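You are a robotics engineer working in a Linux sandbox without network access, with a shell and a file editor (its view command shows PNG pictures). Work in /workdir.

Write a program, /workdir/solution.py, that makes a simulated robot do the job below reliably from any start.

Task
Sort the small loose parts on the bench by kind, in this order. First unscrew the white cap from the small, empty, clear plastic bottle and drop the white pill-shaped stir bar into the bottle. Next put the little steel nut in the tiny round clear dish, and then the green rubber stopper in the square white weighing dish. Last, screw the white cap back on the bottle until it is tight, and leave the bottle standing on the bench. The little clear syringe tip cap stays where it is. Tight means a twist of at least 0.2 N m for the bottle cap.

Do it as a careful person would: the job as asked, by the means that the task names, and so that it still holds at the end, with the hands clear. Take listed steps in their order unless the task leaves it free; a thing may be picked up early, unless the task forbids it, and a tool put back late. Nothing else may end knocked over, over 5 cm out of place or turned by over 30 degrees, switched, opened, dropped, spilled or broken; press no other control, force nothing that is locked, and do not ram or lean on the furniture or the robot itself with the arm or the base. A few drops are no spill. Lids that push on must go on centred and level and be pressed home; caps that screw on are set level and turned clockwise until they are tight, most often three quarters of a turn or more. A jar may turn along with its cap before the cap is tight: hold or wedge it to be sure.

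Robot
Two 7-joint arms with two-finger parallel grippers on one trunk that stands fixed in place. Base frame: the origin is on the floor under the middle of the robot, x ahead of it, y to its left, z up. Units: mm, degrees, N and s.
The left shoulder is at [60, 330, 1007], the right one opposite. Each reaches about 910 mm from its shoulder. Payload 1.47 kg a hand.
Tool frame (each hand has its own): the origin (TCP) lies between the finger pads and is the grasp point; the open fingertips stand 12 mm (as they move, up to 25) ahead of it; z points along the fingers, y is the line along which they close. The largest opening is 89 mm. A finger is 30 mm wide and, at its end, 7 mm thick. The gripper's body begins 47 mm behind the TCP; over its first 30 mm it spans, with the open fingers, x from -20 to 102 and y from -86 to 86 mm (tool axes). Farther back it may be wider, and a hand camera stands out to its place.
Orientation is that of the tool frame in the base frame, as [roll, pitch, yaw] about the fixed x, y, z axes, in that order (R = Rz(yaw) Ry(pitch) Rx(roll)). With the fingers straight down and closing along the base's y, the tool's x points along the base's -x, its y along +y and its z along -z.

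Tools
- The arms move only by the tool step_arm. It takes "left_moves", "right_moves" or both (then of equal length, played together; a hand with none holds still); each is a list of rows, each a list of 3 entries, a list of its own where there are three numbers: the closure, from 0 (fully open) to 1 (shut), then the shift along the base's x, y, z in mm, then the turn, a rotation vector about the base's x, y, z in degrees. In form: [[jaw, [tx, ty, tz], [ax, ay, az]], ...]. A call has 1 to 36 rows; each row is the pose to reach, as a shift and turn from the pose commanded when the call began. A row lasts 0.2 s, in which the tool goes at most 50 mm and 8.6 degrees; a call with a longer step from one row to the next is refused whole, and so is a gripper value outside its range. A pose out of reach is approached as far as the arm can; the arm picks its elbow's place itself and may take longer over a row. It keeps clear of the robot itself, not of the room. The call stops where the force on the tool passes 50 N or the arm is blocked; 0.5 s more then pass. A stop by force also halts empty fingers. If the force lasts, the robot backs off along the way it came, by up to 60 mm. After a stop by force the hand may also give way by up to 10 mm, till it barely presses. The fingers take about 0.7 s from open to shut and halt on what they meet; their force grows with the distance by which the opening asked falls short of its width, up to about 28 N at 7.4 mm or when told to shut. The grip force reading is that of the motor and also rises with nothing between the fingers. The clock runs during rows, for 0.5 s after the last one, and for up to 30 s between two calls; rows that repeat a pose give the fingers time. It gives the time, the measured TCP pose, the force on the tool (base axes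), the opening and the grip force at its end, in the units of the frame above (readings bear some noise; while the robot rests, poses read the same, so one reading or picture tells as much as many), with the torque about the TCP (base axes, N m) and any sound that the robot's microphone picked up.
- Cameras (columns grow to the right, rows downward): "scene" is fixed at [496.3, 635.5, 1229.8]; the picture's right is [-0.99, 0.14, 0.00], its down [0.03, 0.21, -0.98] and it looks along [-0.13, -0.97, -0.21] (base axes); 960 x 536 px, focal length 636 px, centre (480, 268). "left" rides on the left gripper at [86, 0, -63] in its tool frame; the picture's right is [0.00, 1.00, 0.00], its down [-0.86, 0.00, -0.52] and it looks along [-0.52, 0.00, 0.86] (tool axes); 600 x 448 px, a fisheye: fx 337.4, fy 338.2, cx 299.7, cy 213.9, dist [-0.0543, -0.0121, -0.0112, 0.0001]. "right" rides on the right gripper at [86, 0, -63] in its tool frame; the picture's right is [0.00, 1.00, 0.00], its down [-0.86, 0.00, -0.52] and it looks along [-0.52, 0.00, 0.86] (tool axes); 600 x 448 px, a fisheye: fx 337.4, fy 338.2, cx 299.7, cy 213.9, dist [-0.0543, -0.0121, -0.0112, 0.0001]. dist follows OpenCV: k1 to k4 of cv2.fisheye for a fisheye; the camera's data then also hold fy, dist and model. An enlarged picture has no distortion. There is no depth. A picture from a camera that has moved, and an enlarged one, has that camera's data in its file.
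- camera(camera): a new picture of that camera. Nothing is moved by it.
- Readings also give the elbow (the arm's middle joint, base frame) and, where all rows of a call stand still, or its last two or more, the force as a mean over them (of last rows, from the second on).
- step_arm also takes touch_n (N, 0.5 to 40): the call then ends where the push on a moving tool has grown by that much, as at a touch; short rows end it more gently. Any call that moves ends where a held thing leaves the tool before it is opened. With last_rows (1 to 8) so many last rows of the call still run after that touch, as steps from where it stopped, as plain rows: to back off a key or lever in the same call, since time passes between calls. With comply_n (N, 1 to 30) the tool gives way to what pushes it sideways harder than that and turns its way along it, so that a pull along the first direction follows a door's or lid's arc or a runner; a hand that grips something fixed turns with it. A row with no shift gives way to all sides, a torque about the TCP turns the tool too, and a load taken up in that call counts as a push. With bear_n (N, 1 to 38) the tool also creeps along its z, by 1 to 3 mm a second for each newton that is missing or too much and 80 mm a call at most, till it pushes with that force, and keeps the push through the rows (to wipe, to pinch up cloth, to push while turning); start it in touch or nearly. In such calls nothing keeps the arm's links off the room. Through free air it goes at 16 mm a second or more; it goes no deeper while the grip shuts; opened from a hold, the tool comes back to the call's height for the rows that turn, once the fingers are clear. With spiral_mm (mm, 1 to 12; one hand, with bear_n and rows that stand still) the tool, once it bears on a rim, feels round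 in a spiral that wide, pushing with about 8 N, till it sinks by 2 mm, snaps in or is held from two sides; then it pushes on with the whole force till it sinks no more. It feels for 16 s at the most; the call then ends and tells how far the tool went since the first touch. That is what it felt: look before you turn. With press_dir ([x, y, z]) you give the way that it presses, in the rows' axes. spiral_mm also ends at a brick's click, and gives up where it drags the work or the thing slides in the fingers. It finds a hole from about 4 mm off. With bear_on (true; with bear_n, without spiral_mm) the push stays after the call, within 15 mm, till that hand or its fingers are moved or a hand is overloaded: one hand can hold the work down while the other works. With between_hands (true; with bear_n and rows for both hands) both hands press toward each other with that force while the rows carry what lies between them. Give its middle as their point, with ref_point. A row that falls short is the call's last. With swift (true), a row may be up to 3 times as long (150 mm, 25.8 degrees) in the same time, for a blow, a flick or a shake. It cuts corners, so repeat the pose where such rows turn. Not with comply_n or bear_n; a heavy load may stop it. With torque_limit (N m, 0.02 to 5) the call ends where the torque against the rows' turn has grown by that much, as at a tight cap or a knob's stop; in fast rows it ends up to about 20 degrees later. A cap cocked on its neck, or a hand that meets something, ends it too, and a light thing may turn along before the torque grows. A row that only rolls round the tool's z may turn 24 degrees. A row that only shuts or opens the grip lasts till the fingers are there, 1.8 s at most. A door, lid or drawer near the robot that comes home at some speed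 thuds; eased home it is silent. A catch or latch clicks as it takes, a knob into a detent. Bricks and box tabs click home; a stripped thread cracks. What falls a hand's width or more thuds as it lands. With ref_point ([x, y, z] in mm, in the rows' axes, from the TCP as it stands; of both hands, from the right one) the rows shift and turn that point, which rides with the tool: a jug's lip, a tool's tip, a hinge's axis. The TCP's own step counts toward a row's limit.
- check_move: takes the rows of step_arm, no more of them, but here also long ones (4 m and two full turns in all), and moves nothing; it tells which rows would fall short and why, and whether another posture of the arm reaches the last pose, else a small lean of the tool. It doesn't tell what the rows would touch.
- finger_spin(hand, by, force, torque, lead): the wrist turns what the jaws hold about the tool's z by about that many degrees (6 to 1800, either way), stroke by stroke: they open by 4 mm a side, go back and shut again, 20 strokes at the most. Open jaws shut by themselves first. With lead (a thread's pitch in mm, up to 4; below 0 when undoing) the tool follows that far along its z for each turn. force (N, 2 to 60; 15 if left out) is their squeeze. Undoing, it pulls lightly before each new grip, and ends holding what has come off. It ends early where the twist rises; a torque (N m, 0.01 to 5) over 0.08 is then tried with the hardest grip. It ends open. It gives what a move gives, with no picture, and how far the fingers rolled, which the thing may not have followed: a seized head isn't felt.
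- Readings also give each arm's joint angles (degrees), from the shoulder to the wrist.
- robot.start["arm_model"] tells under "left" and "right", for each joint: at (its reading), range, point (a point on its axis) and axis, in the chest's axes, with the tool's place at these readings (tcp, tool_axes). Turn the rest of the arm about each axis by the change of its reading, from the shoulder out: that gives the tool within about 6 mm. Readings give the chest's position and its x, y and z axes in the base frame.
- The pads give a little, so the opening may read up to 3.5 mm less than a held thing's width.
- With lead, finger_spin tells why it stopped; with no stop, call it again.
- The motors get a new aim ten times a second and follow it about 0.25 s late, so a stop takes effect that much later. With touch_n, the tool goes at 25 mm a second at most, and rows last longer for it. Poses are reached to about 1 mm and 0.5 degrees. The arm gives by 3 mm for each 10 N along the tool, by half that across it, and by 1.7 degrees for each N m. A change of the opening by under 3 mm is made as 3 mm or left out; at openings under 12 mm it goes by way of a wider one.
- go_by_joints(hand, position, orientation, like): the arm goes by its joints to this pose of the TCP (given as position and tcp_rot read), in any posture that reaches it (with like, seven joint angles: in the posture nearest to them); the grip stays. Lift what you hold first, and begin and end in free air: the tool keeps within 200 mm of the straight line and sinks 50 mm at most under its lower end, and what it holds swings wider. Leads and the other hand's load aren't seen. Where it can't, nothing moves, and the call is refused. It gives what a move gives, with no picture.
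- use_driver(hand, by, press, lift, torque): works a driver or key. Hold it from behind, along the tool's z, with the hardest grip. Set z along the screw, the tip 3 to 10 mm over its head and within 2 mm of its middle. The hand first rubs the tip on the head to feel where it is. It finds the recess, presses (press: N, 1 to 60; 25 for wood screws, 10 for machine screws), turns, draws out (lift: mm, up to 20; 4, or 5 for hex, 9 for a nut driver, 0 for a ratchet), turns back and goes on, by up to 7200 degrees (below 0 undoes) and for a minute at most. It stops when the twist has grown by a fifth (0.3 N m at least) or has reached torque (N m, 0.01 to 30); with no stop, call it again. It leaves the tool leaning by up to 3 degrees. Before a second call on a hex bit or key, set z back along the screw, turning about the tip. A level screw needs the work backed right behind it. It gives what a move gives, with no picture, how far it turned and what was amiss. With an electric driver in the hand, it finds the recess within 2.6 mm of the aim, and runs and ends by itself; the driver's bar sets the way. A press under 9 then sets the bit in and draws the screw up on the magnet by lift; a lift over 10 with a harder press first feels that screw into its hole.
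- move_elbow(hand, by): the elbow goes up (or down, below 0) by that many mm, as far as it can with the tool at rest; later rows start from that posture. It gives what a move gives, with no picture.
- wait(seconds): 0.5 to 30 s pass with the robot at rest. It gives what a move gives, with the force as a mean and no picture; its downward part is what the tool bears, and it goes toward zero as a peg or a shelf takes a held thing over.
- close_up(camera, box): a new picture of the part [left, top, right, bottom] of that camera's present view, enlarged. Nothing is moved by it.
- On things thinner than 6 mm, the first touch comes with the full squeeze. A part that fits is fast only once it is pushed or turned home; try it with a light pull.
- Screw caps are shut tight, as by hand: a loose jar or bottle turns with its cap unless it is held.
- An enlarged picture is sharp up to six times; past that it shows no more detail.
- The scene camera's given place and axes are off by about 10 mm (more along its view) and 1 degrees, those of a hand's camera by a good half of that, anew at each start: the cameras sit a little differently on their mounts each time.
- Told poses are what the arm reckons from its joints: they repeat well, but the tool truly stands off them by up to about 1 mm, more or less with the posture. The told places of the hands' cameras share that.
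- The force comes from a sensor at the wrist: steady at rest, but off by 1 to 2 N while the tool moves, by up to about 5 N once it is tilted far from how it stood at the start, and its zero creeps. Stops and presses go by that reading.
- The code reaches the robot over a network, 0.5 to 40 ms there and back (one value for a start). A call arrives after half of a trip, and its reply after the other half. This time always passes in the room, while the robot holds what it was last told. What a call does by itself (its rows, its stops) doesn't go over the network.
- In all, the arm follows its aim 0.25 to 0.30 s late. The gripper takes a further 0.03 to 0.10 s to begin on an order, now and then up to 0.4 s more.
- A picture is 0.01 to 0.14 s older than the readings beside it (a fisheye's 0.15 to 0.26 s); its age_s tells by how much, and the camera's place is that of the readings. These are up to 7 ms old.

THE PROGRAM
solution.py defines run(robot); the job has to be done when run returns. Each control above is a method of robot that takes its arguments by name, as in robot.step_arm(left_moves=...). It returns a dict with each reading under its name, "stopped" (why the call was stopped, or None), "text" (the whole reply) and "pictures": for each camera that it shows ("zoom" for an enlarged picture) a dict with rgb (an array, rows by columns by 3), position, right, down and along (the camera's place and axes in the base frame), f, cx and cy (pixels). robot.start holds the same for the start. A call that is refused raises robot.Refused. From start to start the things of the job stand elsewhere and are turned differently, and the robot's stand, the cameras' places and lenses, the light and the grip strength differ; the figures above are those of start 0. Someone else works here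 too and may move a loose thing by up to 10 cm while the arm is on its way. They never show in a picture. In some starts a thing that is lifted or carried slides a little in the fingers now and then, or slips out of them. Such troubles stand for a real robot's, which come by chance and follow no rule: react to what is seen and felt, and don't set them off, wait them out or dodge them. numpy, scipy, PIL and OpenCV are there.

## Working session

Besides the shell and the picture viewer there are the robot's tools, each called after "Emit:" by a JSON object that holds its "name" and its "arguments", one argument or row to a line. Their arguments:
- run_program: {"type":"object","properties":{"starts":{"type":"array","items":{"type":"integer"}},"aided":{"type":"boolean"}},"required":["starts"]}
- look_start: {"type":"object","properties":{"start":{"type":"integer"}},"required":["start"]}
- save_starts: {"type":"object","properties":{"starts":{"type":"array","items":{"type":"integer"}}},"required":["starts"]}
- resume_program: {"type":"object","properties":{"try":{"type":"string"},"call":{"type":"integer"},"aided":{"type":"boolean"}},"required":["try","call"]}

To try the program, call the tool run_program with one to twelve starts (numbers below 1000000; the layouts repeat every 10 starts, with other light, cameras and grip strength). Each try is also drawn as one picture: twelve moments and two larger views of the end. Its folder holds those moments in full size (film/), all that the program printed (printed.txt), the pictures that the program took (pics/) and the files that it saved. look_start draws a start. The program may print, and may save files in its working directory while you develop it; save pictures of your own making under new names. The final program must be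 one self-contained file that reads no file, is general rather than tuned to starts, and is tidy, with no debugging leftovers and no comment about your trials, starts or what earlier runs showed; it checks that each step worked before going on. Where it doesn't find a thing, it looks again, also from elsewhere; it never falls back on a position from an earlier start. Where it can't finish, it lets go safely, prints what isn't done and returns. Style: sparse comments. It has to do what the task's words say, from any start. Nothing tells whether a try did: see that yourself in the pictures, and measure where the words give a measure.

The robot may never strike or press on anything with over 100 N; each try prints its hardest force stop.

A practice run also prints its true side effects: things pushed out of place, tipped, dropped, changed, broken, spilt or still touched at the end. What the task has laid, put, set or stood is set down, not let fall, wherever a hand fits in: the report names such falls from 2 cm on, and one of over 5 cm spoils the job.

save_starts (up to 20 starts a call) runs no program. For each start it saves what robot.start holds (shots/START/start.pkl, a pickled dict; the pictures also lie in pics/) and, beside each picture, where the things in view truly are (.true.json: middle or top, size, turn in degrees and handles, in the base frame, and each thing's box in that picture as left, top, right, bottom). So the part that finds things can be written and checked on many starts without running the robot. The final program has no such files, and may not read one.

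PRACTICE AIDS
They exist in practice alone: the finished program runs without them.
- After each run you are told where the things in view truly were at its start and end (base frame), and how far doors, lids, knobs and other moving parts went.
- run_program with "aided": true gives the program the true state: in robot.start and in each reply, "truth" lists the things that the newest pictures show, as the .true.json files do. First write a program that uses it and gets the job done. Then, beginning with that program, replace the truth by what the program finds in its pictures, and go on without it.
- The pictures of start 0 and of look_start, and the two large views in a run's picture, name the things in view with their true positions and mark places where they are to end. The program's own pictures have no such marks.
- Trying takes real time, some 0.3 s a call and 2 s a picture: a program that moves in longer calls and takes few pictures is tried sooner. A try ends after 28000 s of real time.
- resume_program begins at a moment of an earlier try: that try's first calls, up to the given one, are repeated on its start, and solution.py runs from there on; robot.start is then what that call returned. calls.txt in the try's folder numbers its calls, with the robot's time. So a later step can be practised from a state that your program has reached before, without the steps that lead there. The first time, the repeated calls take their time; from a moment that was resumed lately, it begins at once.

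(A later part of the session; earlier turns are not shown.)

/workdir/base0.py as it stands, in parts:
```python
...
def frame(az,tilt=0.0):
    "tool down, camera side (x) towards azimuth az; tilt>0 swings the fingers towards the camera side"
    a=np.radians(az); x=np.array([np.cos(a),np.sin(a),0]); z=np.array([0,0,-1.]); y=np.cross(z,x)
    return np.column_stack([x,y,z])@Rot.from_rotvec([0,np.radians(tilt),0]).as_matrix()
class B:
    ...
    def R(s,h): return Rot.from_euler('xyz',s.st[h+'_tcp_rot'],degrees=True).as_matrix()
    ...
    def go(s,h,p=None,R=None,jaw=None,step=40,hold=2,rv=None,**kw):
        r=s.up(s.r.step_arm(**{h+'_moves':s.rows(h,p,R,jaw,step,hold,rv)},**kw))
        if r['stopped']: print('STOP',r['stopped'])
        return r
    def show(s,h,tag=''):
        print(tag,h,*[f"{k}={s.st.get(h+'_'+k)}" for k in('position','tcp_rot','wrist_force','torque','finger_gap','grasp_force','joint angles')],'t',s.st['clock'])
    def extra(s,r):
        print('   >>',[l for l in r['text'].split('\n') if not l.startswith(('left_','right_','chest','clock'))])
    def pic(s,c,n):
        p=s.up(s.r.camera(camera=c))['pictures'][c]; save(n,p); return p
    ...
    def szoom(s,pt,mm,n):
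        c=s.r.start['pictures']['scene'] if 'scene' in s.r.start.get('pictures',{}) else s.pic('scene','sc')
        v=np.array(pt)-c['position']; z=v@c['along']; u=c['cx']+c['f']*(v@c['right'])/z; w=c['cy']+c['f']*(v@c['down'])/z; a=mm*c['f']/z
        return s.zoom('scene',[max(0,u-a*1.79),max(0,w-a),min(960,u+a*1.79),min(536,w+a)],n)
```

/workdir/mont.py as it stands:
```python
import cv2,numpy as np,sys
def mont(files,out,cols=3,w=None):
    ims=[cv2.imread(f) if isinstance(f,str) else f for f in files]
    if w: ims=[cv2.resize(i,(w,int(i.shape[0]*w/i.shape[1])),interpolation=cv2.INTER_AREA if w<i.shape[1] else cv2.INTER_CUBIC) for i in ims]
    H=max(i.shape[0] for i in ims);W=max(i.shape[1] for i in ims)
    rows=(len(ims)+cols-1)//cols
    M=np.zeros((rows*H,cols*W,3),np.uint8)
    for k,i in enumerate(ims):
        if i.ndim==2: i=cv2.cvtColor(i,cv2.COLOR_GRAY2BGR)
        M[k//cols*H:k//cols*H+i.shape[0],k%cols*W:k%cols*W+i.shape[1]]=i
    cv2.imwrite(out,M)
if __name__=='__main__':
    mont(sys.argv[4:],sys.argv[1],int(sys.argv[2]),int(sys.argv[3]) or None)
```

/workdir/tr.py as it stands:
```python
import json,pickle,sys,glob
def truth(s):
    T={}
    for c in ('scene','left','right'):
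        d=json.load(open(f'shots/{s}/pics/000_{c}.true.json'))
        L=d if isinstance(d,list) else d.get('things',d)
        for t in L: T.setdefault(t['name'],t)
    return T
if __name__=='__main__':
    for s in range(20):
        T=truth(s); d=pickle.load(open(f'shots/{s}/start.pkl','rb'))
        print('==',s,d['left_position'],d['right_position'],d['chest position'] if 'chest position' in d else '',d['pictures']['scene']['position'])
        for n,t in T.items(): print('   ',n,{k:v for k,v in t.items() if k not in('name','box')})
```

Emit:
{"name": "run_program", "arguments": {
  "starts": [0]
}}

```text
start 0: the program ran to its end; ended at 33 s after 31 calls; force stops 0; side effects: none; picture: runs/003_start0/film.png
truly, at the start (base frame, mm): plastic bottle middle [449.0, -271.0, 954.0], turned 160.0 degrees; magnetic stir bar middle [540.0, -90.0, 904.0], turned -4.0 degrees; steel nut middle [561.0, 76.0, 902.0], turned 168.0 degrees; small clear dish middle [500.0, 31.0, 903.0], turned -115.0 degrees; rubber stopper middle [597.0, -102.0, 918.0], turned 109.0 degrees; weighing dish middle [511.0, -171.0, 913.0], turned -82.0 degrees; bottle cap middle [449.0, -271.0, 1002.0], turned 160.0 degrees; tube cap middle [491.0, 310.0, 993.0], turned -110.0 degrees; syringe tip cap middle [540.0, 128.0, 908.0], turned -90.0 degrees; sample tube middle [491.0, 310.0, 948.0], turned -110.0 degrees
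truly, at the end (base frame, mm): plastic bottle middle [449.0, -271.0, 954.0], turned 160.0 degrees; magnetic stir bar middle [540.0, -90.0, 904.0], turned -4.0 degrees; steel nut middle [561.0, 76.0, 902.0], turned 168.0 degrees; small clear dish middle [500.0, 31.0, 903.0], turned -115.0 degrees; rubber stopper middle [597.0, -102.0, 918.0], turned 109.0 degrees; weighing dish middle [511.0, -171.0, 913.0], turned -82.0 degrees; syringe tip cap middle [540.0, 128.0, 908.0], turned -90.0 degrees; pump power switch middle [700.0, 108.0, 932.0], turned to 12.0 degrees (shut -12.0, open 12.0); tube fitting middle [757.0, -76.0, 999.0], turned -89.0 degrees; tube fitting middle [757.0, -93.0, 999.0], turned -89.0 degrees; flow cell middle [764.0, -81.0, 986.0], turned -89.0 degrees; splash shield middle [767.0, -51.0, 999.0], turned -89.0 degrees; flow reader middle [761.0, -84.0, 973.0], turned -89.0 degrees; bottle cap middle [449.0, -271.0, 1002.0], turned 160.0 degrees; reader cable plug middle [784.0, 12.0, 928.0], turned -179.0 degrees; buffer line middle [791.0, -43.0, 1027.0]
truly, parts that move: run key slides from 0 (shut) to 2 (open) mm: -0 at the start, -0 to -0 on the way, -0 at the end; stop key slides from 0 (shut) to 2 (open) mm: -0 at the start, -0 to -0 on the way, -0 at the end; volume key slides from 0 (shut) to 2 (open) mm: -0 at the start, -0 to -0 on the way, -0 at the end; rate key slides from 0 (shut) to 2 (open) mm: -0 at the start, -0 to -0 on the way, -0 at the end; pump power switch turns from -12 (shut) to 12 (open) degrees: 12 at the start, 12 to 12 on the way, 12 at the end; microtube lid turns from 0 (shut) to 130 (open) degrees: -0 at the start, -0 to -0 on the way, -0 at the end
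 left position=[449.8, 150.1, 1049.6] tcp_rot=[179.9, 0.1, 171.9] wrist_force=[-0.1, -0.1, 0.0] torque=[0.02, -0.01, 0.0] finger_gap=88.9 grasp_force=0.0 joint angles=[31.2, -9.8, -5.9, 113.9, -1.1, 75.8, -162.4] t 2.4
 left position=[450.0, 149.8, 1049.9] tcp_rot=[-179.8, -0.1, -97.8] wrist_force=[-0.1, 0.0, -0.2] torque=[0.0, -0.01, 0.0] finger_gap=88.9 grasp_force=0.2 joint angles=[24.1, -9.8, 0.7, 114.0, 0.2, 75.7, -73.1] t 5.8
 left position=[450.0, 149.9, 1049.9] tcp_rot=[-179.8, -0.1, -97.8] wrist_force=[0.0, -0.1, -0.1] torque=[0.02, 0.0, -0.01] finger_gap=32.8 grasp_force=0.1 joint angles=[24.1, -9.9, 0.6, 114.0, 0.2, 75.7, -73.1] t 7.9
 left position=[450.0, 149.9, 1049.9] tcp_rot=[-179.8, -0.1, -97.8] wrist_force=[-0.1, 0.0, -0.1] torque=[0.0, -0.01, 0.0] finger_gap=0.0 grasp_force=22.7 joint angles=[24.1, -9.9, 0.6, 114.0, 0.2, 75.7, -73.1] t 9.9
[480, 50, 1100] 180 0 [ 63.33333333 247.33333333 254.33333333 255.         255.        ] 198.77426959325393
[480, 50, 1100] 180 0 [ 61.66666667 243.33333333 254.33333333 255.         255.        ] 196.74324652777779
[480, 50, 1100] 180 30 [ 56.66666667 217.         253.         255.         255.        ] 185.2315079365079
[530, 50, 1100] 180 30 [ 55.         218.         252.66666667 255.         255.        ] 184.7941654265873
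[530, 0, 1000] 180 0 [ 63.         251.33333333 254.66666667 255.         255.        ] 207.95311631944446
[530, 0, 1000] 180 30 [ 66.66666667 252.         254.66666667 255.         255.        ] 213.98901661706347
[530, 0, 960] 180 0 [ 61.33333333 248.33333333 254.33333333 255.         255.        ] 210.3761681547619
[530, 0, 1000] 270 0 [ 50.66666667 236.33333333 252.33333333 255.         255.        ] 188.83052083333334
[530, 0, 1100] 270 0 [ 48.         198.         249.33333333 254.33333333 255.        ] 168.60216393849208
[530, 0, 1100] 360 0 [ 51.66666667 238.66666667 254.         255.         255.        ] 192.2386321924603
[530, 0, 1000] 360 0 [ 56.33333333 245.         253.         255.         255.        ] 200.47181795634918
```

```bash
cd /workdir; R=runs/003_start0; python3 mont.py v/a.png 2 0 $R/g{1,2,3,4}.png;  python3 mont.py v/b.png 4 450 $R/e{0,1,2,3,4,5,6,7,8,9,10}.png $R/pics/000_left.png; python3 -c "
import pickle
for i in (1,2,3,4): print(pickle.load(open('$R/g%d.pkl'%i,'rb')))"
```

```text
{'position': array([ 496.3,  635.5, 1229.8]), 'right': array([-0.9908,  0.1353,  0.    ]), 'down': array([ 0.0281,  0.2057, -0.9782]), 'along': array([-0.1323, -0.9692, -0.2076]), 'f': 773.3, 'cx': 511.6, 'cy': 319.7, 'age_s': 0.051}
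{'position': array([ 496.3,  635.5, 1229.8]), 'right': array([-0.9908,  0.1353,  0.    ]), 'down': array([ 0.0281,  0.2057, -0.9782]), 'along': array([-0.1323, -0.9692, -0.2076]), 'f': 775.1, 'cx': 511.7, 'cy': 320.4, 'age_s': 0.039}
{'position': array([ 496.3,  635.5, 1229.8]), 'right': array([-0.9908,  0.1353,  0.    ]), 'down': array([ 0.0281,  0.2057, -0.9782]), 'along': array([-0.1323, -0.9692, -0.2076]), 'f': 1354.3, 'cx': 534.3, 'cy': 173.3, 'age_s': 0.042}
{'position': array([ 496.3,  635.5, 1229.8]), 'right': array([-0.9908,  0.1353,  0.    ]), 'down': array([ 0.0281,  0.2057, -0.9782]), 'along': array([-0.1323, -0.9692, -0.2076]), 'f': 1354.3, 'cx': 534.3, 'cy': 173.3, 'age_s': 0.036}
```

View /workdir/v/a.png

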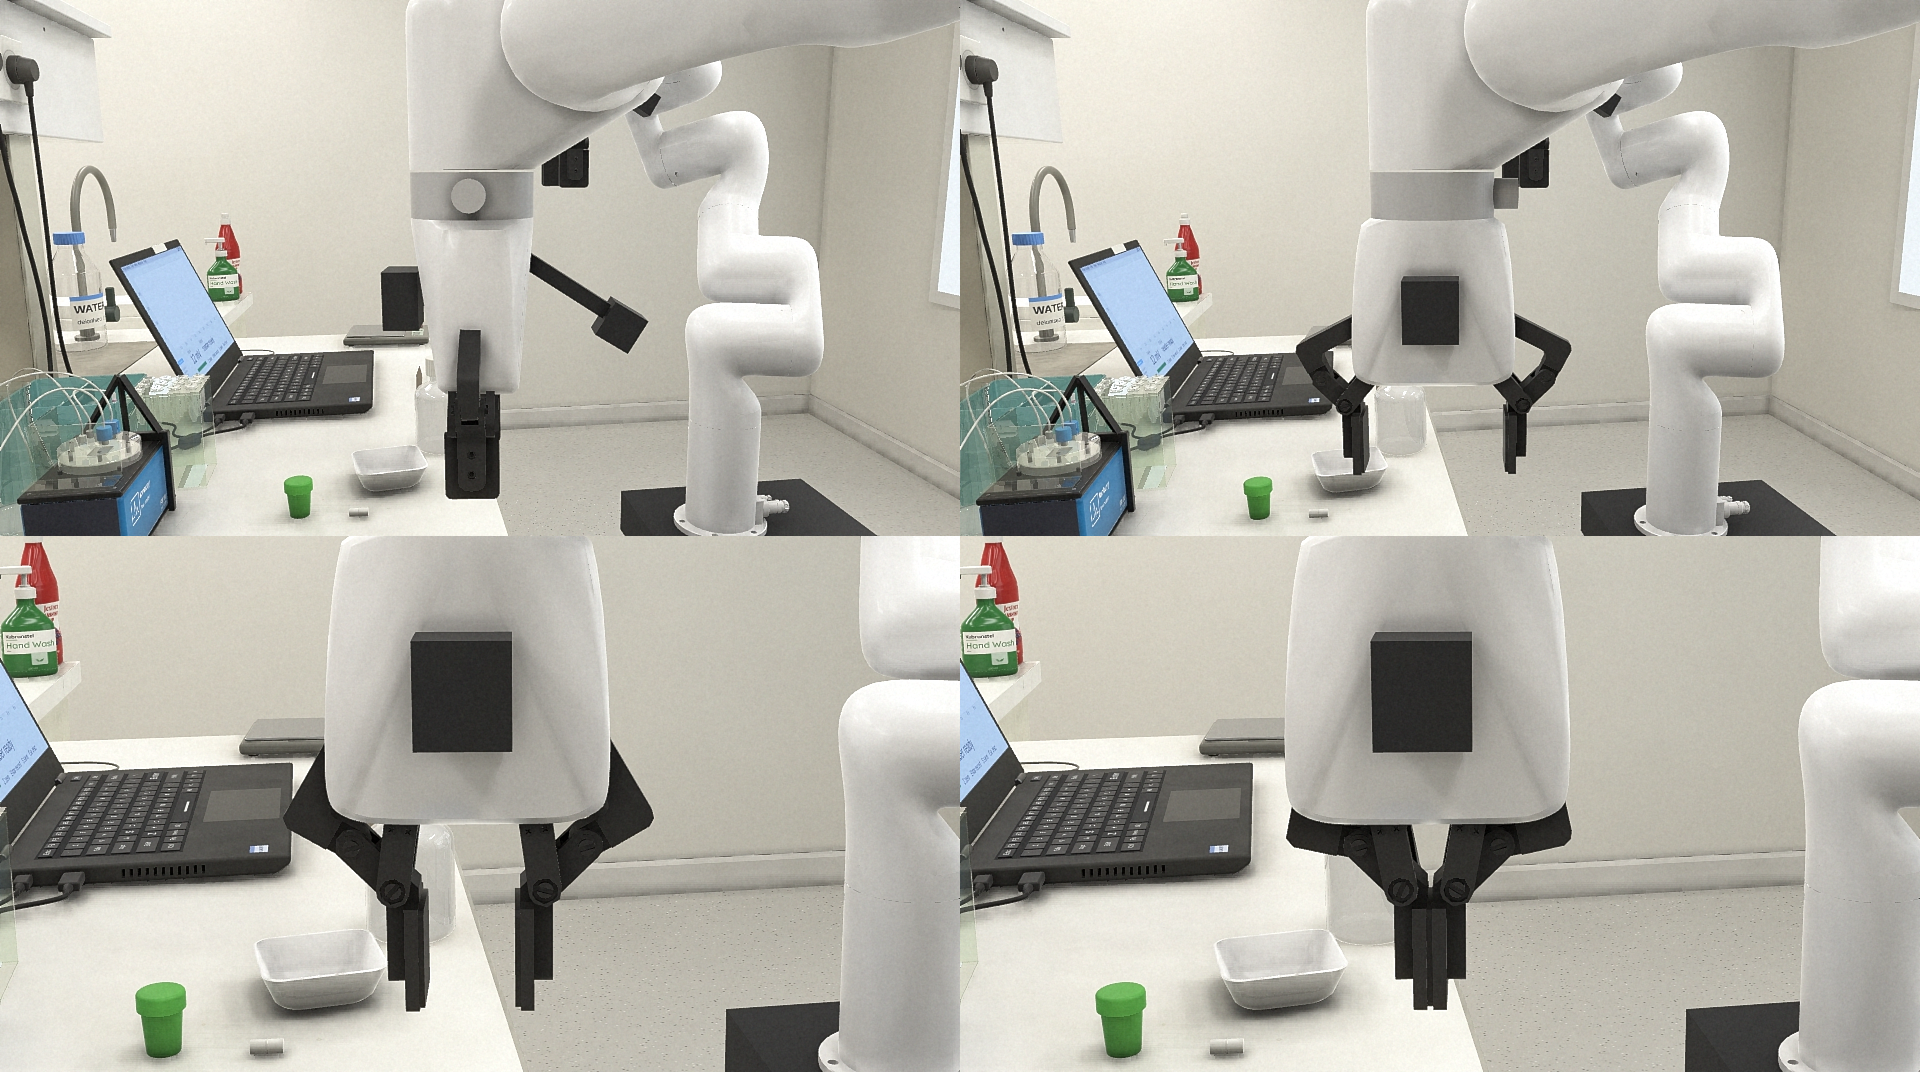

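View /workdir/v/b.png

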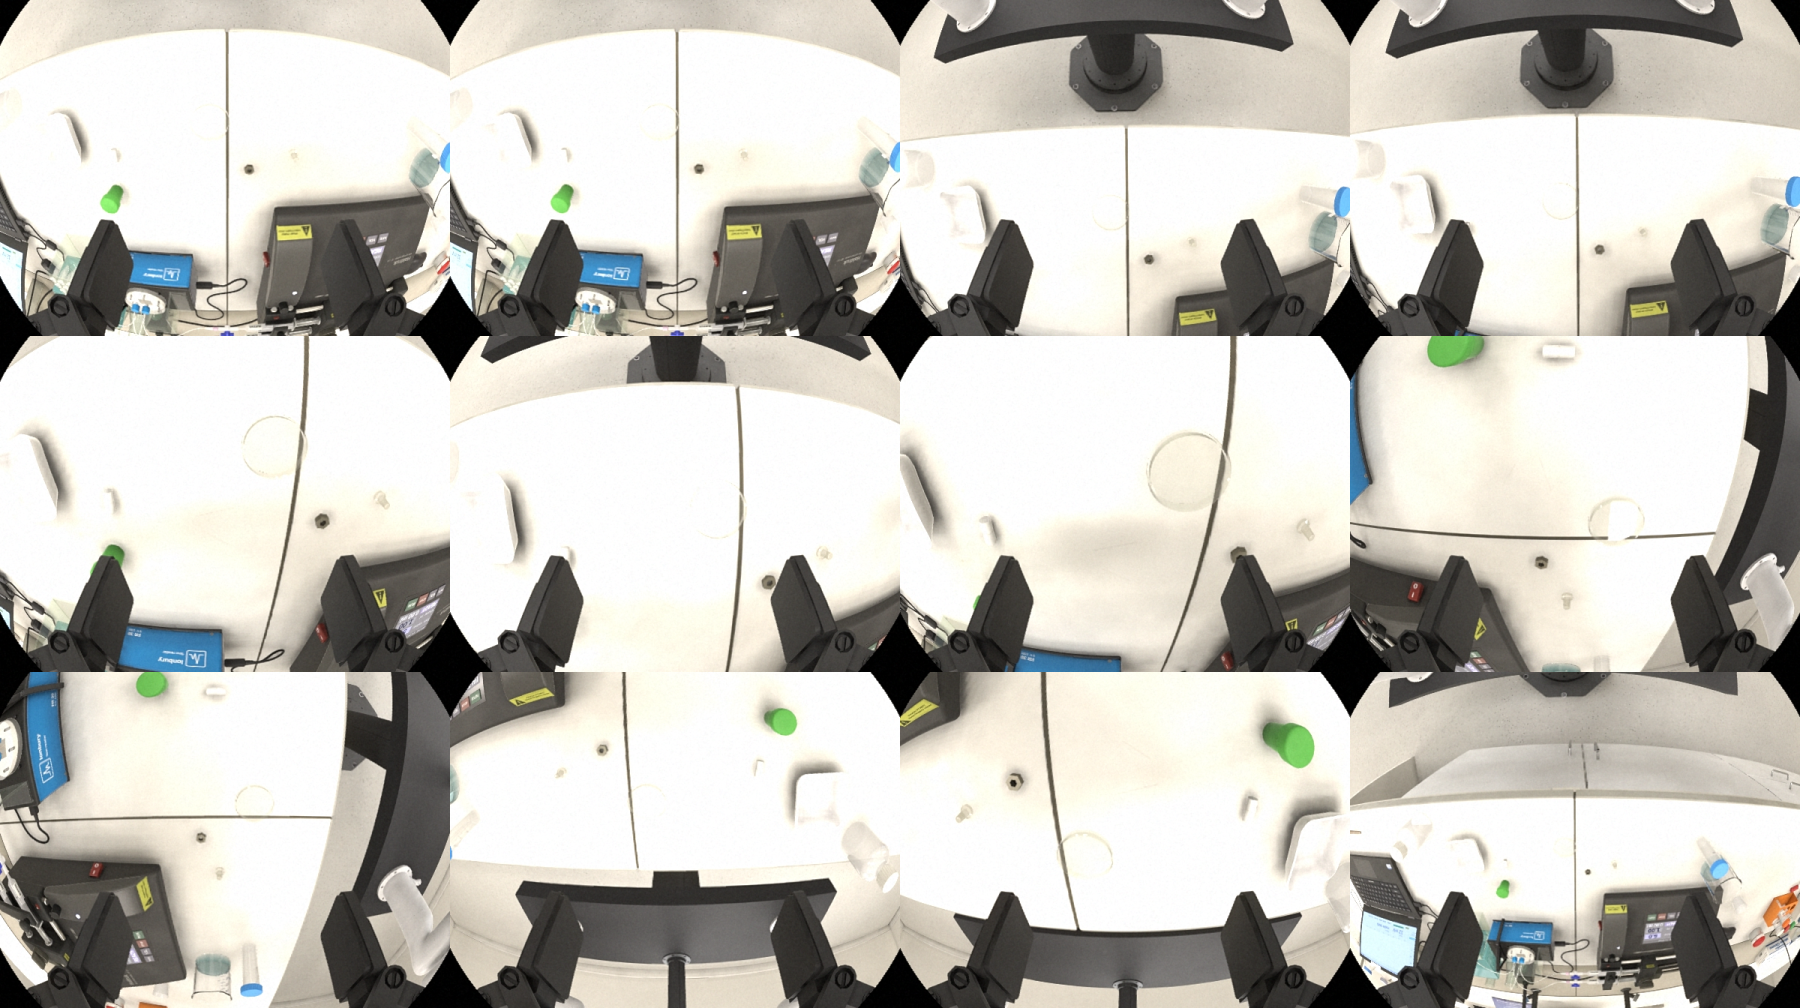

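Emit:
{"name": "save_starts", "arguments": {
  "starts": [20,21,22,23,24,25,26,27,28,29,30,31,32,33,34,35,36,37,38,39]
}}

```text
shots/20: start.pkl, pics/000_scene.true.json, pics/000_right.true.json, pics/000_left.true.json
shots/21: start.pkl, pics/000_scene.true.json, pics/000_right.true.json, pics/000_left.true.json
shots/22: start.pkl, pics/000_scene.true.json, pics/000_right.true.json, pics/000_left.true.json
shots/23: start.pkl, pics/000_scene.true.json, pics/000_right.true.json, pics/000_left.true.json
shots/24: start.pkl, pics/000_scene.true.json, pics/000_right.true.json, pics/000_left.true.json
shots/25: start.pkl, pics/000_scene.true.json, pics/000_right.true.json, pics/000_left.true.json
shots/26: start.pkl, pics/000_scene.true.json, pics/000_right.true.json, pics/000_left.true.json
shots/27: start.pkl, pics/000_scene.true.json, pics/000_right.true.json, pics/000_left.true.json
shots/28: start.pkl, pics/000_scene.true.json, pics/000_right.true.json, pics/000_left.true.json
shots/29: start.pkl, pics/000_scene.true.json, pics/000_right.true.json, pics/000_left.true.json
shots/30: start.pkl, pics/000_scene.true.json, pics/000_right.true.json, pics/000_left.true.json
shots/31: start.pkl, pics/000_scene.true.json, pics/000_right.true.json, pics/000_left.true.json
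shots/32: start.pkl, pics/000_scene.true.json, pics/000_right.true.json, pics/000_left.true.json
shots/33: start.pkl, pics/000_scene.true.json, pics/000_right.true.json, pics/000_left.true.json
shots/34: start.pkl, pics/000_scene.true.json, pics/000_right.true.json, pics/000_left.true.json
shots/35: start.pkl, pics/000_scene.true.json, pics/000_right.true.json, pics/000_left.true.json
shots/36: start.pkl, pics/000_scene.true.json, pics/000_right.true.json, pics/000_left.true.json
shots/37: start.pkl, pics/000_scene.true.json, pics/000_right.true.json, pics/000_left.true.json
shots/38: start.pkl, pics/000_scene.true.json, pics/000_right.true.json, pics/000_left.true.json
shots/39: start.pkl, pics/000_scene.true.json, pics/000_right.true.json, pics/000_left.true.json
```

Emit:
{"name": "save_starts", "arguments": {
  "starts": [40,41,42,43,44,45,46,47,48,49,50,51,52,53,54,55,56,57,58,59]
}}

```text
shots/40: start.pkl, pics/000_scene.true.json, pics/000_right.true.json, pics/000_left.true.json
shots/41: start.pkl, pics/000_scene.true.json, pics/000_right.true.json, pics/000_left.true.json
shots/42: start.pkl, pics/000_scene.true.json, pics/000_right.true.json, pics/000_left.true.json
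shots/43: start.pkl, pics/000_scene.true.json, pics/000_right.true.json, pics/000_left.true.json
shots/44: start.pkl, pics/000_scene.true.json, pics/000_right.true.json, pics/000_left.true.json
shots/45: start.pkl, pics/000_scene.true.json, pics/000_right.true.json, pics/000_left.true.json
shots/46: start.pkl, pics/000_scene.true.json, pics/000_right.true.json, pics/000_left.true.json
shots/47: start.pkl, pics/000_scene.true.json, pics/000_right.true.json, pics/000_left.true.json
shots/48: start.pkl, pics/000_scene.true.json, pics/000_right.true.json, pics/000_left.true.json
shots/49: start.pkl, pics/000_scene.true.json, pics/000_right.true.json, pics/000_left.true.json
shots/50: start.pkl, pics/000_scene.true.json, pics/000_right.true.json, pics/000_left.true.json
shots/51: start.pkl, pics/000_scene.true.json, pics/000_right.true.json, pics/000_left.true.json
shots/52: start.pkl, pics/000_scene.true.json, pics/000_right.true.json, pics/000_left.true.json
shots/53: start.pkl, pics/000_scene.true.json, pics/000_right.true.json, pics/000_left.true.json
shots/54: start.pkl, pics/000_scene.true.json, pics/000_right.true.json, pics/000_left.true.json
shots/55: start.pkl, pics/000_scene.true.json, pics/000_right.true.json, pics/000_left.true.json
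shots/56: start.pkl, pics/000_scene.true.json, pics/000_right.true.json, pics/000_left.true.json
shots/57: start.pkl, pics/000_scene.true.json, pics/000_right.true.json, pics/000_left.true.json
shots/58: start.pkl, pics/000_scene.true.json, pics/000_right.true.json, pics/000_left.true.json
shots/59: start.pkl, pics/000_scene.true.json, pics/000_right.true.json, pics/000_left.true.json
```

```bash
cd /workdir; cat > geo.py <<'E'
import numpy as np, cv2
def project(c,P):
    v=np.asarray(P,float)-c['position']
    x,y,z=v@c['right'],v@c['down'],v@c['along']
    if 'dist' in c:
        r=np.hypot(x,y)+1e-9; t=np.arctan2(r,z); k=c['dist']; t2=t*t
        s=t*(1+t2*(k[0]+t2*(k[1]+t2*(k[2]+t2*k[3]))))/r
        return np.stack([c['cx']+c['f']*x*s,c['cy']+c['fy']*y*s],-1)
    return np.stack([c['cx']+c['f']*x/z,c['cy']+c['f']*y/z],-1)
E
python3 - <<'E'
import pickle,numpy as np,cv2
from geo import *
from tr import truth
for s in range(60):
    d=pickle.load(open(f'shots/{s}/start.pkl','rb')); T=truth(s)
    o=np.array(T['tube cap']['centre'][:2])-[491,310] if 'tube cap' in T else np.zeros(2)
    X,Y=np.meshgrid(np.arange(420,560,5)+o[0],np.arange(-200,200,5)+o[1]); P=np.stack([X,Y,X*0+900],-1).reshape(-1,3)
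    out=[]
    for c in('left','right','scene'):
        p=d['pictures'][c]; uv=project(p,P).round().astype(int); H,W=p['rgb'].shape[:2]; ok=(uv[:,0]>=0)&(uv[:,0]<W)&(uv[:,1]>=0)&(uv[:,1]<H); uv=uv[ok]
        v=p['rgb'][uv[:,1],uv[:,0]]; out.append(np.percentile(v,70,axis=0).astype(int).tolist())
    print(s,*out,'***' if min(out[0])>250 and min(out[1])>250 else '')
E
```

```text
0 [255, 255, 255] [240, 228, 217] [246, 245, 234] 
1 [222, 220, 200] [213, 206, 185] [255, 255, 253] 
2 [231, 234, 228] [234, 227, 212] [254, 247, 234] 
3 [255, 254, 242] [234, 227, 215] [228, 227, 214] 
4 [254, 251, 231] [217, 217, 201] [199, 203, 186] 
5 [255, 253, 226] [252, 253, 245] [231, 226, 214] 
6 [211, 216, 208] [233, 222, 206] [255, 255, 249] 
7 [235, 224, 202] [235, 231, 208] [219, 219, 205] 
8 [245, 240, 222] [237, 227, 210] [197, 188, 167] 
9 [246, 241, 230] [255, 255, 254] [250, 255, 248] 
10 [255, 255, 255] [223, 225, 222] [233, 247, 241] 
11 [255, 255, 253] [229, 223, 210] [190, 190, 184] 
12 [234, 239, 228] [254, 244, 224] [229, 223, 206] 
13 [196, 196, 180] [251, 247, 230] [212, 211, 197] 
14 [237, 239, 238] [197, 194, 186] [236, 252, 253] 
15 [223, 217, 198] [244, 233, 213] [228, 225, 207] 
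16 [237, 243, 239] [236, 239, 234] [255, 255, 255] 
17 [246, 235, 220] [235, 236, 226] [195, 206, 201] 
18 [247, 236, 216] [214, 217, 206] [242, 244, 231] 
19 [255, 254, 242] [251, 232, 215] [247, 239, 230] 
20 [241, 241, 223] [255, 255, 249] [247, 246, 225] 
21 [231, 239, 230] [223, 236, 230] [221, 233, 234] 
22 [222, 217, 206] [223, 215, 205] [135, 128, 118] 
23 [225, 230, 223] [223, 226, 221] [237, 243, 240] 
24 [208, 207, 196] [255, 255, 250] [242, 239, 229] 
25 [240, 228, 215] [255, 255, 254] [243, 241, 226] 
26 [209, 220, 214] [215, 220, 212] [236, 238, 219] 
27 [255, 255, 249] [242, 233, 217] [218, 211, 201] 
28 [234, 231, 213] [248, 223, 198] [250, 241, 222] 
29 [220, 228, 221] [255, 255, 253] [218, 241, 245] 
30 [195, 199, 191] [226, 227, 215] [218, 217, 199] 
31 [210, 209, 208] [202, 205, 206] [208, 211, 211] 
32 [211, 209, 195] [244, 239, 218] [230, 222, 202] 
33 [228, 225, 222] [223, 221, 222] [202, 205, 199] 
34 [212, 213, 212] [217, 221, 219] [216, 221, 221] 
35 [251, 252, 244] [212, 216, 216] [224, 226, 223] 
36 [255, 245, 228] [215, 204, 191] [228, 226, 216] 
37 [247, 247, 236] [232, 230, 217] [232, 230, 218] 
38 [215, 215, 206] [255, 255, 251] [231, 227, 221] 
39 [255, 255, 255] [246, 239, 235] [221, 214, 200] 
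40 [231, 229, 223] [217, 228, 227] [187, 183, 173] 
41 [221, 215, 202] [244, 244, 228] [215, 207, 198] 
42 [218, 211, 198] [255, 255, 254] [220, 222, 211] 
43 [248, 246, 241] [218, 219, 216] [230, 233, 236] 
44 [245, 243, 240] [238, 235, 231] [234, 230, 227] 
45 [248, 244, 229] [214, 199, 179] [255, 249, 226] 
46 [212, 193, 174] [232, 220, 198] [237, 227, 208] 
47 [255, 253, 246] [229, 223, 210] [250, 248, 242] 
48 [255, 255, 255] [226, 225, 215] [224, 223, 220] 
49 [251, 238, 224] [243, 232, 216] [241, 235, 223] 
50 [255, 255, 252] [245, 247, 244] [244, 242, 233] 
51 [255, 255, 235] [219, 210, 195] [255, 255, 237] 
52 [254, 252, 239] [220, 225, 213] [249, 236, 217] 
53 [227, 223, 208] [218, 213, 200] [222, 216, 203] 
54 [253, 254, 251] [210, 208, 208] [241, 233, 227] 
55 [228, 229, 227] [245, 238, 228] [255, 255, 255] 
56 [255, 255, 250] [241, 239, 232] [229, 232, 229] 
57 [255, 254, 245] [254, 252, 241] [252, 253, 243] 
58 [240, 245, 238] [250, 253, 241] [255, 254, 234] 
59 [255, 254, 242] [255, 255, 252] [255, 253, 243] 
```

```bash
cd /workdir; cat base0.py - > solution.py <<'E'
def run(robot):
    b=B(robot); h='right'
    def T(): print('      ',[(n,b.truth[n]['centre'],b.truth[n]['yaw'],b.truth[n]['tilt']) for n in('plastic bottle','bottle cap')])
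    for gap in (89,70,50,33,20,10,0):
        b.go(h,[520,-300,945],frame(180),jaw=1-gap/89,hold=4)
        r=b.go(h,[520,-300,905],touch_n=3,hold=0); b.show(h,f'gap {gap}'); b.extra(r)
    b.go(h,[520,-300,1080],jaw=0.4)
    c=np.array(b.truth['bottle cap']['centre'])
    b.go(h,[c[0],c[1],1080],frame(120)); b.pic(h,'a0')
    b.go(h,[c[0],c[1],1018]); b.show(h); T()
    b.go(h,jaw=1,hold=4); b.show(h,'grip'); T(); b.pic(h,'a1')
    for k in range(3):
        r=b.go(h,rv=[0,0,8]); b.show(h,'free turn'); T()
    for k in range(8):
        r=b.go(h,rv=[0,0,4],bear_n=25,bear_on=True); b.show(h,'turn'); b.extra(r); T()
    b.szoom([c[0],c[1],980],80,'s1')
E
```

```text
(no output)
```

Emit:
{"name": "run_program", "arguments": {
  "starts": [3],
  "aided": true
}}

```text
start 3: the program ran to its end; ended at 48 s after 32 calls; force stops 0; side effects: clear bottle/cap is still touched; picture: runs/006_start3/film.png
truly, at the start (base frame, mm): plastic bottle middle [480.0, -59.0, 954.0], turned 93.0 degrees; magnetic stir bar middle [534.0, 220.0, 904.0], turned 160.0 degrees; steel nut middle [536.0, 408.0, 902.0], turned 62.0 degrees; small clear dish middle [656.0, -34.0, 903.0], turned -123.0 degrees; rubber stopper middle [542.0, 12.0, 918.0], turned -29.0 degrees; weighing dish middle [568.0, -172.0, 913.0], turned 92.0 degrees; bottle cap middle [480.0, -59.0, 1002.0], turned 93.0 degrees; tube cap middle [541.0, 310.0, 993.0], turned -110.0 degrees; sample tube middle [541.0, 310.0, 948.0], turned -110.0 degrees; syringe tip cap middle [590.0, 128.0, 908.0], turned -90.0 degrees; glass beaker middle [608.0, 363.0, 945.0], turned -115.0 degrees
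truly, at the end (base frame, mm): plastic bottle middle [482.0, -53.0, 954.0], turned 149.0 degrees; magnetic stir bar middle [534.0, 220.0, 904.0], turned 160.0 degrees; small clear dish middle [656.0, -34.0, 903.0], turned -123.0 degrees; rubber stopper middle [542.0, 12.0, 918.0], turned -29.0 degrees; weighing dish middle [568.0, -172.0, 913.0], turned 92.0 degrees; bottle cap middle [482.0, -54.0, 1001.0], turned 149.0 degrees; syringe tip cap middle [590.0, 128.0, 908.0], turned -90.0 degrees; microtube lid middle [762.0, -198.0, 1009.0], turned to -0.0 degrees (shut 0.0, open 130.0); microtube middle [762.0, -198.0, 989.0], turned -12.0 degrees; pump power switch middle [750.0, 108.0, 932.0], turned to 12.0 degrees (shut -12.0, open 12.0); microtube lid middle [763.0, -218.0, 1009.0], turned to -0.0 degrees (shut 0.0, open 130.0); tube fitting middle [807.0, -76.0, 999.0], turned -89.0 degrees; microtube middle [763.0, -218.0, 989.0], turned -5.0 degrees; tube fitting middle [807.0, -93.0, 999.0], turned -89.0 degrees; microtube lid middle [779.0, -197.0, 1009.0], turned to -0.0 degrees (shut 0.0, open 130.0); microtube middle [779.0, -197.0, 989.0], turned 9.0 degrees
truly, parts that move: z key slides from 0 (shut) to 1 (open) mm: -0 at the start, -0 to -0 on the way, -0 at the end; microtube lid turns from 0 (shut) to 130 (open) degrees: -0 at the start, -0 to -0 on the way, -0 at the end; microtube lid turns from 0 (shut) to 130 (open) degrees: -0 at the start, -0 to -0 on the way, -0 at the end; microtube lid turns from 0 (shut) to 130 (open) degrees: -0 at the start, -0 to -0 on the way, -0 at the end; s key slides from 0 (shut) to 1 (open) mm: -0 at the start, -0 to -0 on the way, -0 at the end; microtube lid turns from 0 (shut) to 130 (open) degrees: -0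 at the start, -0 to -0 on the way, -0 at the end; microtube lid turns from 0 (shut) to 130 (open) degrees: -0 at the start, -0 to -0 on the way, -0 at the end; microtube lid turns from 0 (shut) to 130 (open) degrees: -0 at the start, -0 to -0 on the way, -0 at the end
rn right position=[481.3, -55.4, 1017.7] tcp_rot=[179.7, 0.2, 155.8] wrist_force=[-0.3, -1.1, 24.7] torque=[-0.15, 0.17, 0.0] finger_gap=32.4 grasp_force=28.1 joint angles=[140.6, -24.6, -94.5, 102.1, -25.3, 76.8, -104.1] t 41.9
   >> ["right joints allow a turn about the tool's z of: [290.0, -90.0]"]
       [('plastic bottle', [483.0, -55.0, 954.0], 129.0, 0), ('bottle cap', [482.0, -55.0, 1001.0], 129.0, 0)]
turn right position=[481.0, -55.1, 1017.7] tcp_rot=[179.6, 0.2, 159.9] wrist_force=[-0.7, -0.6, 26.2] torque=[-0.15, 0.25, -0.02] finger_gap=32.4 grasp_force=28.4 joint angles=[140.2, -25.5, -93.6, 102.2, -26.2, 77.0, -107.6] t 43.1
   >> ["right joints allow a turn about the tool's z of: [300.0, -90.0]"]
       [('plastic bottle', [482.0, -55.0, 954.0], 133.0, 0), ('bottle cap', [482.0, -55.0, 1001.0], 133.0, 1)]
turn right position=[480.8, -54.7, 1017.9] tcp_rot=[179.5, 0.2, 163.9] wrist_force=[-1.4, -0.1, 26.3] torque=[-0.13, 0.28, -0.01] finger_gap=32.4 grasp_force=27.7 joint angles=[140.1, -26.5, -92.9, 102.1, -27.2, 77.4, -110.9] t 44.2
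   >> ["right joints allow a turn about the tool's z of: [300.0, -80.0]"]
       [('plastic bottle', [482.0, -54.0, 954.0], 137.0, 0), ('bottle cap', [482.0, -54.0, 1001.0], 137.0, 1)]
turn right position=[480.8, -54.7, 1017.9] tcp_rot=[179.5, 0.1, 168.1] wrist_force=[-1.1, 0.0, 26.0] torque=[-0.17, 0.21, -0.01] finger_gap=32.4 grasp_force=28.0 joint angles=[140.1, -27.6, -92.2, 102.0, -28.1, 77.9, -114.3] t 45.4
   >> ["right joints allow a turn about the tool's z of: [300.0, -80.0]"]
       [('plastic bottle', [482.0, -54.0, 954.0], 141.0, 0), ('bottle cap', [482.0, -54.0, 1001.0], 141.0, 0)]
turn right position=[480.6, -54.6, 1017.9] tcp_rot=[179.5, 0.3, 171.9] wrist_force=[-1.1, 0.2, 26.1] torque=[-0.1, 0.28, -0.01] finger_gap=32.4 grasp_force=28.2 joint angles=[140.0, -28.4, -91.5, 102.0, -29.0, 78.2, -117.5] t 46.6
   >> ["right joints allow a turn about the tool's z of: [310.0, -70.0]"]
       [('plastic bottle', [482.0, -54.0, 954.0], 145.0, 0), ('bottle cap', [482.0, -54.0, 1001.0], 145.0, 1)]
turn right position=[480.3, -54.4, 1017.9] tcp_rot=[179.5, 0.4, 176.1] wrist_force=[-1.2, 0.1, 25.9] torque=[-0.12, 0.27, -0.02] finger_gap=32.4 grasp_force=27.6 joint angles=[139.8, -29.4, -90.8, 102.0, -30.0, 78.5, -121.0] t 47.7
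   >> ["right joints allow a turn about the tool's z of: [310.0, -70.0]"]
       [('plastic bottle', [482.0, -53.0, 954.0], 149.0, 0), ('bottle cap', [482.0, -54.0, 1001.0], 149.0, 1)]
```

```bash
cd /workdir; R=runs/006_start3; grep -v "joints allow" $R/printed.txt | sed 's/joint angles.*//' | cut -c1-220 | head -32;  python3 mont.py v/a.png 3 600 $R/{a0,a1,s1}.png
```

```text
STOP stopped in row 1 (right hand): the force on the tool changed by as much as was asked; the commanded pose now lies on the row's line, as far along as the tool got
gap 89 right position=[520.9, -299.8, 912.2] tcp_rot=[179.9, 0.0, -179.9] wrist_force=[-0.3, 0.2, 0.6] torque=[-0.02, -0.01, -0.01] finger_gap=88.8 grasp_force=0.1 
STOP stopped in row 1 (right hand): the force on the tool changed by as much as was asked; the commanded pose now lies on the row's line, as far along as the tool got
gap 70 right position=[519.6, -300.2, 918.5] tcp_rot=[179.9, -0.1, -179.9] wrist_force=[-0.2, 0.1, 1.0] torque=[-0.03, 0.02, 0.0] finger_gap=70.0 grasp_force=0.3 
STOP stopped in row 2 (right hand): the force on the tool changed by as much as was asked; the commanded pose now lies on the row's line, as far along as the tool got
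gap 50 right position=[519.7, -300.4, 922.8] tcp_rot=[-179.8, -0.1, 179.7] wrist_force=[0.5, -0.4, 1.3] torque=[0.03, 0.02, -0.01] finger_gap=50.0 grasp_force=0.0 
STOP stopped in row 1 (right hand): the force on the tool changed by as much as was asked; the commanded pose now lies on the row's line, as far along as the tool got
gap 33 right position=[519.7, -299.8, 924.8] tcp_rot=[179.8, 0.0, -179.8] wrist_force=[0.0, -0.1, 0.6] torque=[-0.02, 0.0, 0.01] finger_gap=33.2 grasp_force=0.2 
STOP stopped in row 2 (right hand): the force on the tool changed by as much as was asked; the commanded pose now lies on the row's line, as far along as the tool got
gap 20 right position=[520.4, -300.1, 925.2] tcp_rot=[-179.8, -0.1, 179.8] wrist_force=[-0.2, -0.3, 0.6] torque=[0.03, 0.01, 0.02] finger_gap=20.0 grasp_force=0.0 
STOP stopped in row 1 (right hand): the force on the tool changed by as much as was asked; the commanded pose now lies on the row's line, as far along as the tool got
gap 10 right position=[519.9, -299.7, 925.2] tcp_rot=[-179.9, 0.2, -179.9] wrist_force=[-0.2, -0.3, 0.4] torque=[0.01, 0.0, 0.02] finger_gap=10.0 grasp_force=0.0 
STOP stopped in row 2 (right hand): the force on the tool changed by as much as was asked; the commanded pose now lies on the row's line, as far along as the tool got
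gap 0 right position=[520.0, -300.1, 924.3] tcp_rot=[179.8, -0.1, -180.0] wrist_force=[-0.2, -0.5, 0.6] torque=[0.03, 0.0, 0.01] finger_gap=0.0 grasp_force=23.0 
 right position=[479.2, -58.6, 1018.6] tcp_rot=[-179.9, -0.2, 119.9] wrist_force=[-0.3, -0.1, -0.1] torque=[0.03, -0.04, 0.0] finger_gap=53.2 grasp_force=0.1 
       [('plastic bottle', [480.0, -59.0, 954.0], 93.0, 0), ('bottle cap', [480.0, -59.0, 1002.0], 93.0, 0)]
grip right position=[479.2, -58.6, 1018.6] tcp_rot=[-179.9, -0.2, 119.9] wrist_force=[-0.1, -0.2, 0.2] torque=[0.02, -0.01, 0.0] finger_gap=32.4 grasp_force=27.9 
       [('plastic bottle', [480.0, -59.0, 954.0], 93.0, 0), ('bottle cap', [480.0, -59.0, 1002.0], 93.0, 0)]
free turn right position=[479.5, -58.5, 1018.6] tcp_rot=[180.0, -0.2, 127.9] wrist_force=[0.0, -0.1, 0.2] torque=[0.02, 0.0, 0.01] finger_gap=32.4 grasp_force=27.7 
       [('plastic bottle', [480.0, -59.0, 955.0], 101.0, 0), ('bottle cap', [480.0, -59.0, 1002.0], 101.0, 0)]
free turn right position=[479.7, -58.5, 1018.5] tcp_rot=[-180.0, -0.2, 135.7] wrist_force=[0.0, 0.0, -0.2] torque=[0.01, 0.01, 0.0] finger_gap=32.4 grasp_force=28.3 
       [('plastic bottle', [481.0, -59.0, 955.0], 109.0, 0), ('bottle cap', [480.0, -59.0, 1002.0], 109.0, 0)]
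free turn right position=[479.7, -58.8, 1018.5] tcp_rot=[-180.0, -0.1, 143.9] wrist_force=[0.0, -0.1, -0.1] torque=[0.0, 0.0, 0.0] finger_gap=32.4 grasp_force=28.3 
       [('plastic bottle', [481.0, -59.0, 955.0], 117.0, 0), ('bottle cap', [481.0, -59.0, 1002.0], 117.0, 0)]
turn right position=[481.0, -57.2, 1017.8] tcp_rot=[-180.0, 0.0, 147.7] wrist_force=[-2.7, -3.7, 24.0] torque=[-0.3, 0.3, 0.0] finger_gap=32.4 grasp_force=28.3 
       [('plastic bottle', [482.0, -58.0, 954.0], 121.0, 0), ('bottle cap', [482.0, -57.0, 1001.0], 121.0, 0)]
turn right position=[481.1, -56.2, 1017.7] tcp_rot=[179.6, 0.2, 151.9] wrist_force=[-1.1, -1.1, 25.0] torque=[-0.22, 0.3, -0.01] finger_gap=32.4 grasp_force=28.1 
       [('plastic bottle', [483.0, -56.0, 954.0], 125.0, 0), ('bottle cap', [482.0, -56.0, 1001.0], 125.0, 1)]
turn right position=[481.3, -55.4, 1017.7] tcp_rot=[179.7, 0.2, 155.8] wrist_force=[-0.3, -1.1, 24.7] torque=[-0.15, 0.17, 0.0] finger_gap=32.4 grasp_force=28.1 
       [('plastic bottle', [483.0, -55.0, 954.0], 129.0, 0), ('bottle cap', [482.0, -55.0, 1001.0], 129.0, 0)]
turn right position=[481.0, -55.1, 1017.7] tcp_rot=[179.6, 0.2, 159.9] wrist_force=[-0.7, -0.6, 26.2] torque=[-0.15, 0.25, -0.02] finger_gap=32.4 grasp_force=28.4 
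       [('plastic bottle', [482.0, -55.0, 954.0], 133.0, 0), ('bottle cap', [482.0, -55.0, 1001.0], 133.0, 1)]
```

View /workdir/v/a.png

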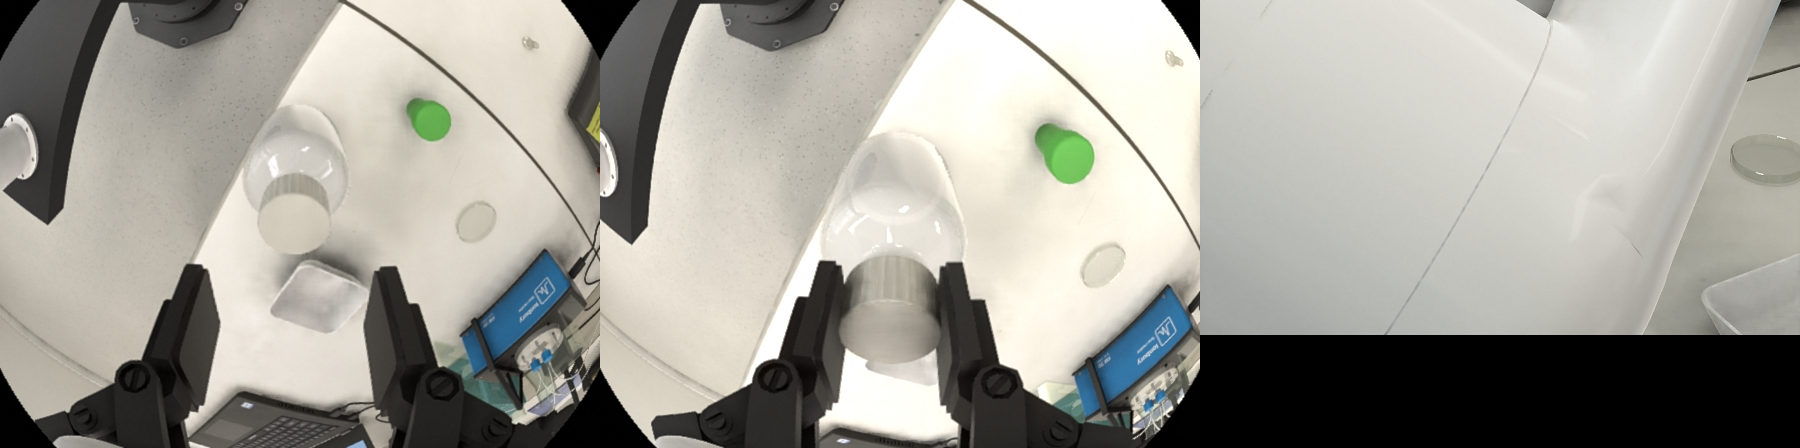

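```bash
cd /workdir
cat > kin.py <<'E'
import numpy as np,pickle
from scipy.spatial.transform import Rotation as Rot
from scipy.optimize import least_squares
M=pickle.load(open('shots/0/start.pkl','rb'))['arm_model']
def fk(h,q):
    m=M[h]; R=np.eye(3); t=np.array([0,0,1007.]); pts=[]
    for a,p,d in zip(m['axis'],m['point'],np.array(q)-m['at']):
        p=np.array(p); pts.append(R@p+t)
        Q=Rot.from_rotvec(np.array(a)*np.radians(d)).as_matrix(); t=t+R@(p-Q@p); R=R@Q
    return R@m['tcp']+t, R@np.array(m['tool_axes']).T, np.array(pts)
def ik(h,p,R,q0):
    lo,hi=np.array(M[h]['range']).T
    def f(q):
        a,b,_=fk(h,q); return np.r_[a-p,3*Rot.from_matrix(b@R.T).as_rotvec(degrees=True),0.003*(q-q0)]
    r=least_squares(f,np.clip(q0,lo+6,hi-6),bounds=(lo+5,hi-5)); return r.x,np.linalg.norm(r.fun[:6])
def side(psi,th,up=True):
    a,t=np.radians([psi,th]); z=np.array([np.cos(a)*np.cos(t),np.sin(a)*np.cos(t),-np.sin(t)]); x=np.array([np.cos(a)*np.sin(t),np.sin(a)*np.sin(t),np.cos(t)])*(1 if up else -1)
    return np.column_stack([x,np.cross(z,x),z])
if __name__=='__main__':
    np.set_printoptions(precision=0,suppress=True,linewidth=200)
    for psi,th,up in[(-30,0,True),(0,0,True),(0,20,False),(-20,20,False)]:
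      for P in([470,-100,940.],[470,-270,940.],[520,-30,940]):
        q=np.array(M['left']['at']); p0,R0,_=fk('left',q); R1=side(psi,th,up)
        if not up: q[6]+=0
        q,e=ik('left',np.array(P),R1,q+[0,0,0,0,0,-60,180*up])
        print(psi,th,up,P,q,round(e,1),fk('left',q)[2][[3,4,6]].tolist() and fk('left',q)[2][[3,4,6]].ravel())
E
python3 kin.py
```

```text
-30 0 True [470, -100, 940.0] [  39.   15.   16.  137. -153.   66.  164.] 0.0 [ 148.  240. 1277.  267.   42. 1013.  340.  -25.  940.]
-30 0 True [470, -270, 940.0] [  55.   36.   12.  104. -140.   61.  150.] 0.0 [ 175.  150. 1215.  275. -114. 1006.  340. -195.  940.]
-30 0 True [520, -30, 940] [ 55.  41. -12. 134.  16. -83.   6.] 0.0 [ 201.  147. 1195.  310.  100.  864.  390.   45.  940.]
0 0 True [470, -100, 940.0] [  63.   25.    4.  122. -110.   79.  149.] 0.0 [ 134.  174. 1250.  223.  -60. 1005.  320. -100.  940.]
0 0 True [470, -270, 940.0] [ 85.  51. -18.  81. -90.  68. 133.] 0.0 [  97.   72. 1151.  223. -214.  991.  320. -270.  940.]
0 0 True [520, -30, 940] [  51.   20.    6.  130. -120.   76.  153.] 0.0 [ 150.  210. 1264.  273.    4. 1008.  370.  -30.  940.]
0 20 False [470, -100, 940.0] [ 56.  17.   7. 121. -97.  59. -46.] 0.0 [ 130.  216. 1273.  256.  -45. 1074.  329. -100.  991.]
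0 20 False [470, -270, 940.0] [ 81.  44. -16.  81. -74.  56. -63.] 0.0 [ 112.   95. 1182.  250. -203. 1057.  329. -270.  991.]
0 20 False [520, -30, 940] [  44.   12.    8.  127. -107.   51.  -43.] 0.0 [ 135.  248. 1283.  307.   22. 1077.  379.  -30.  991.]
-20 20 False [470, -100, 940.0] [  40.   10.   15.  128. -124.   41.  -38.] 0.0 [ 130.  254. 1286.  287.   16. 1081.  338.  -52.  991.]
-20 20 False [470, -270, 940.0] [  62.   34.    3.   95. -104.   43.  -54.] 0.0 [ 154.  147. 1222.  288. -138. 1067.  338. -222.  991.]
-20 20 False [520, -30, 940] [  29.    7.   14.  131. -139.   35.  -29.] 0.0 [ 131.  276. 1291.  336.   77. 1087.  388.   18.  991.]
```

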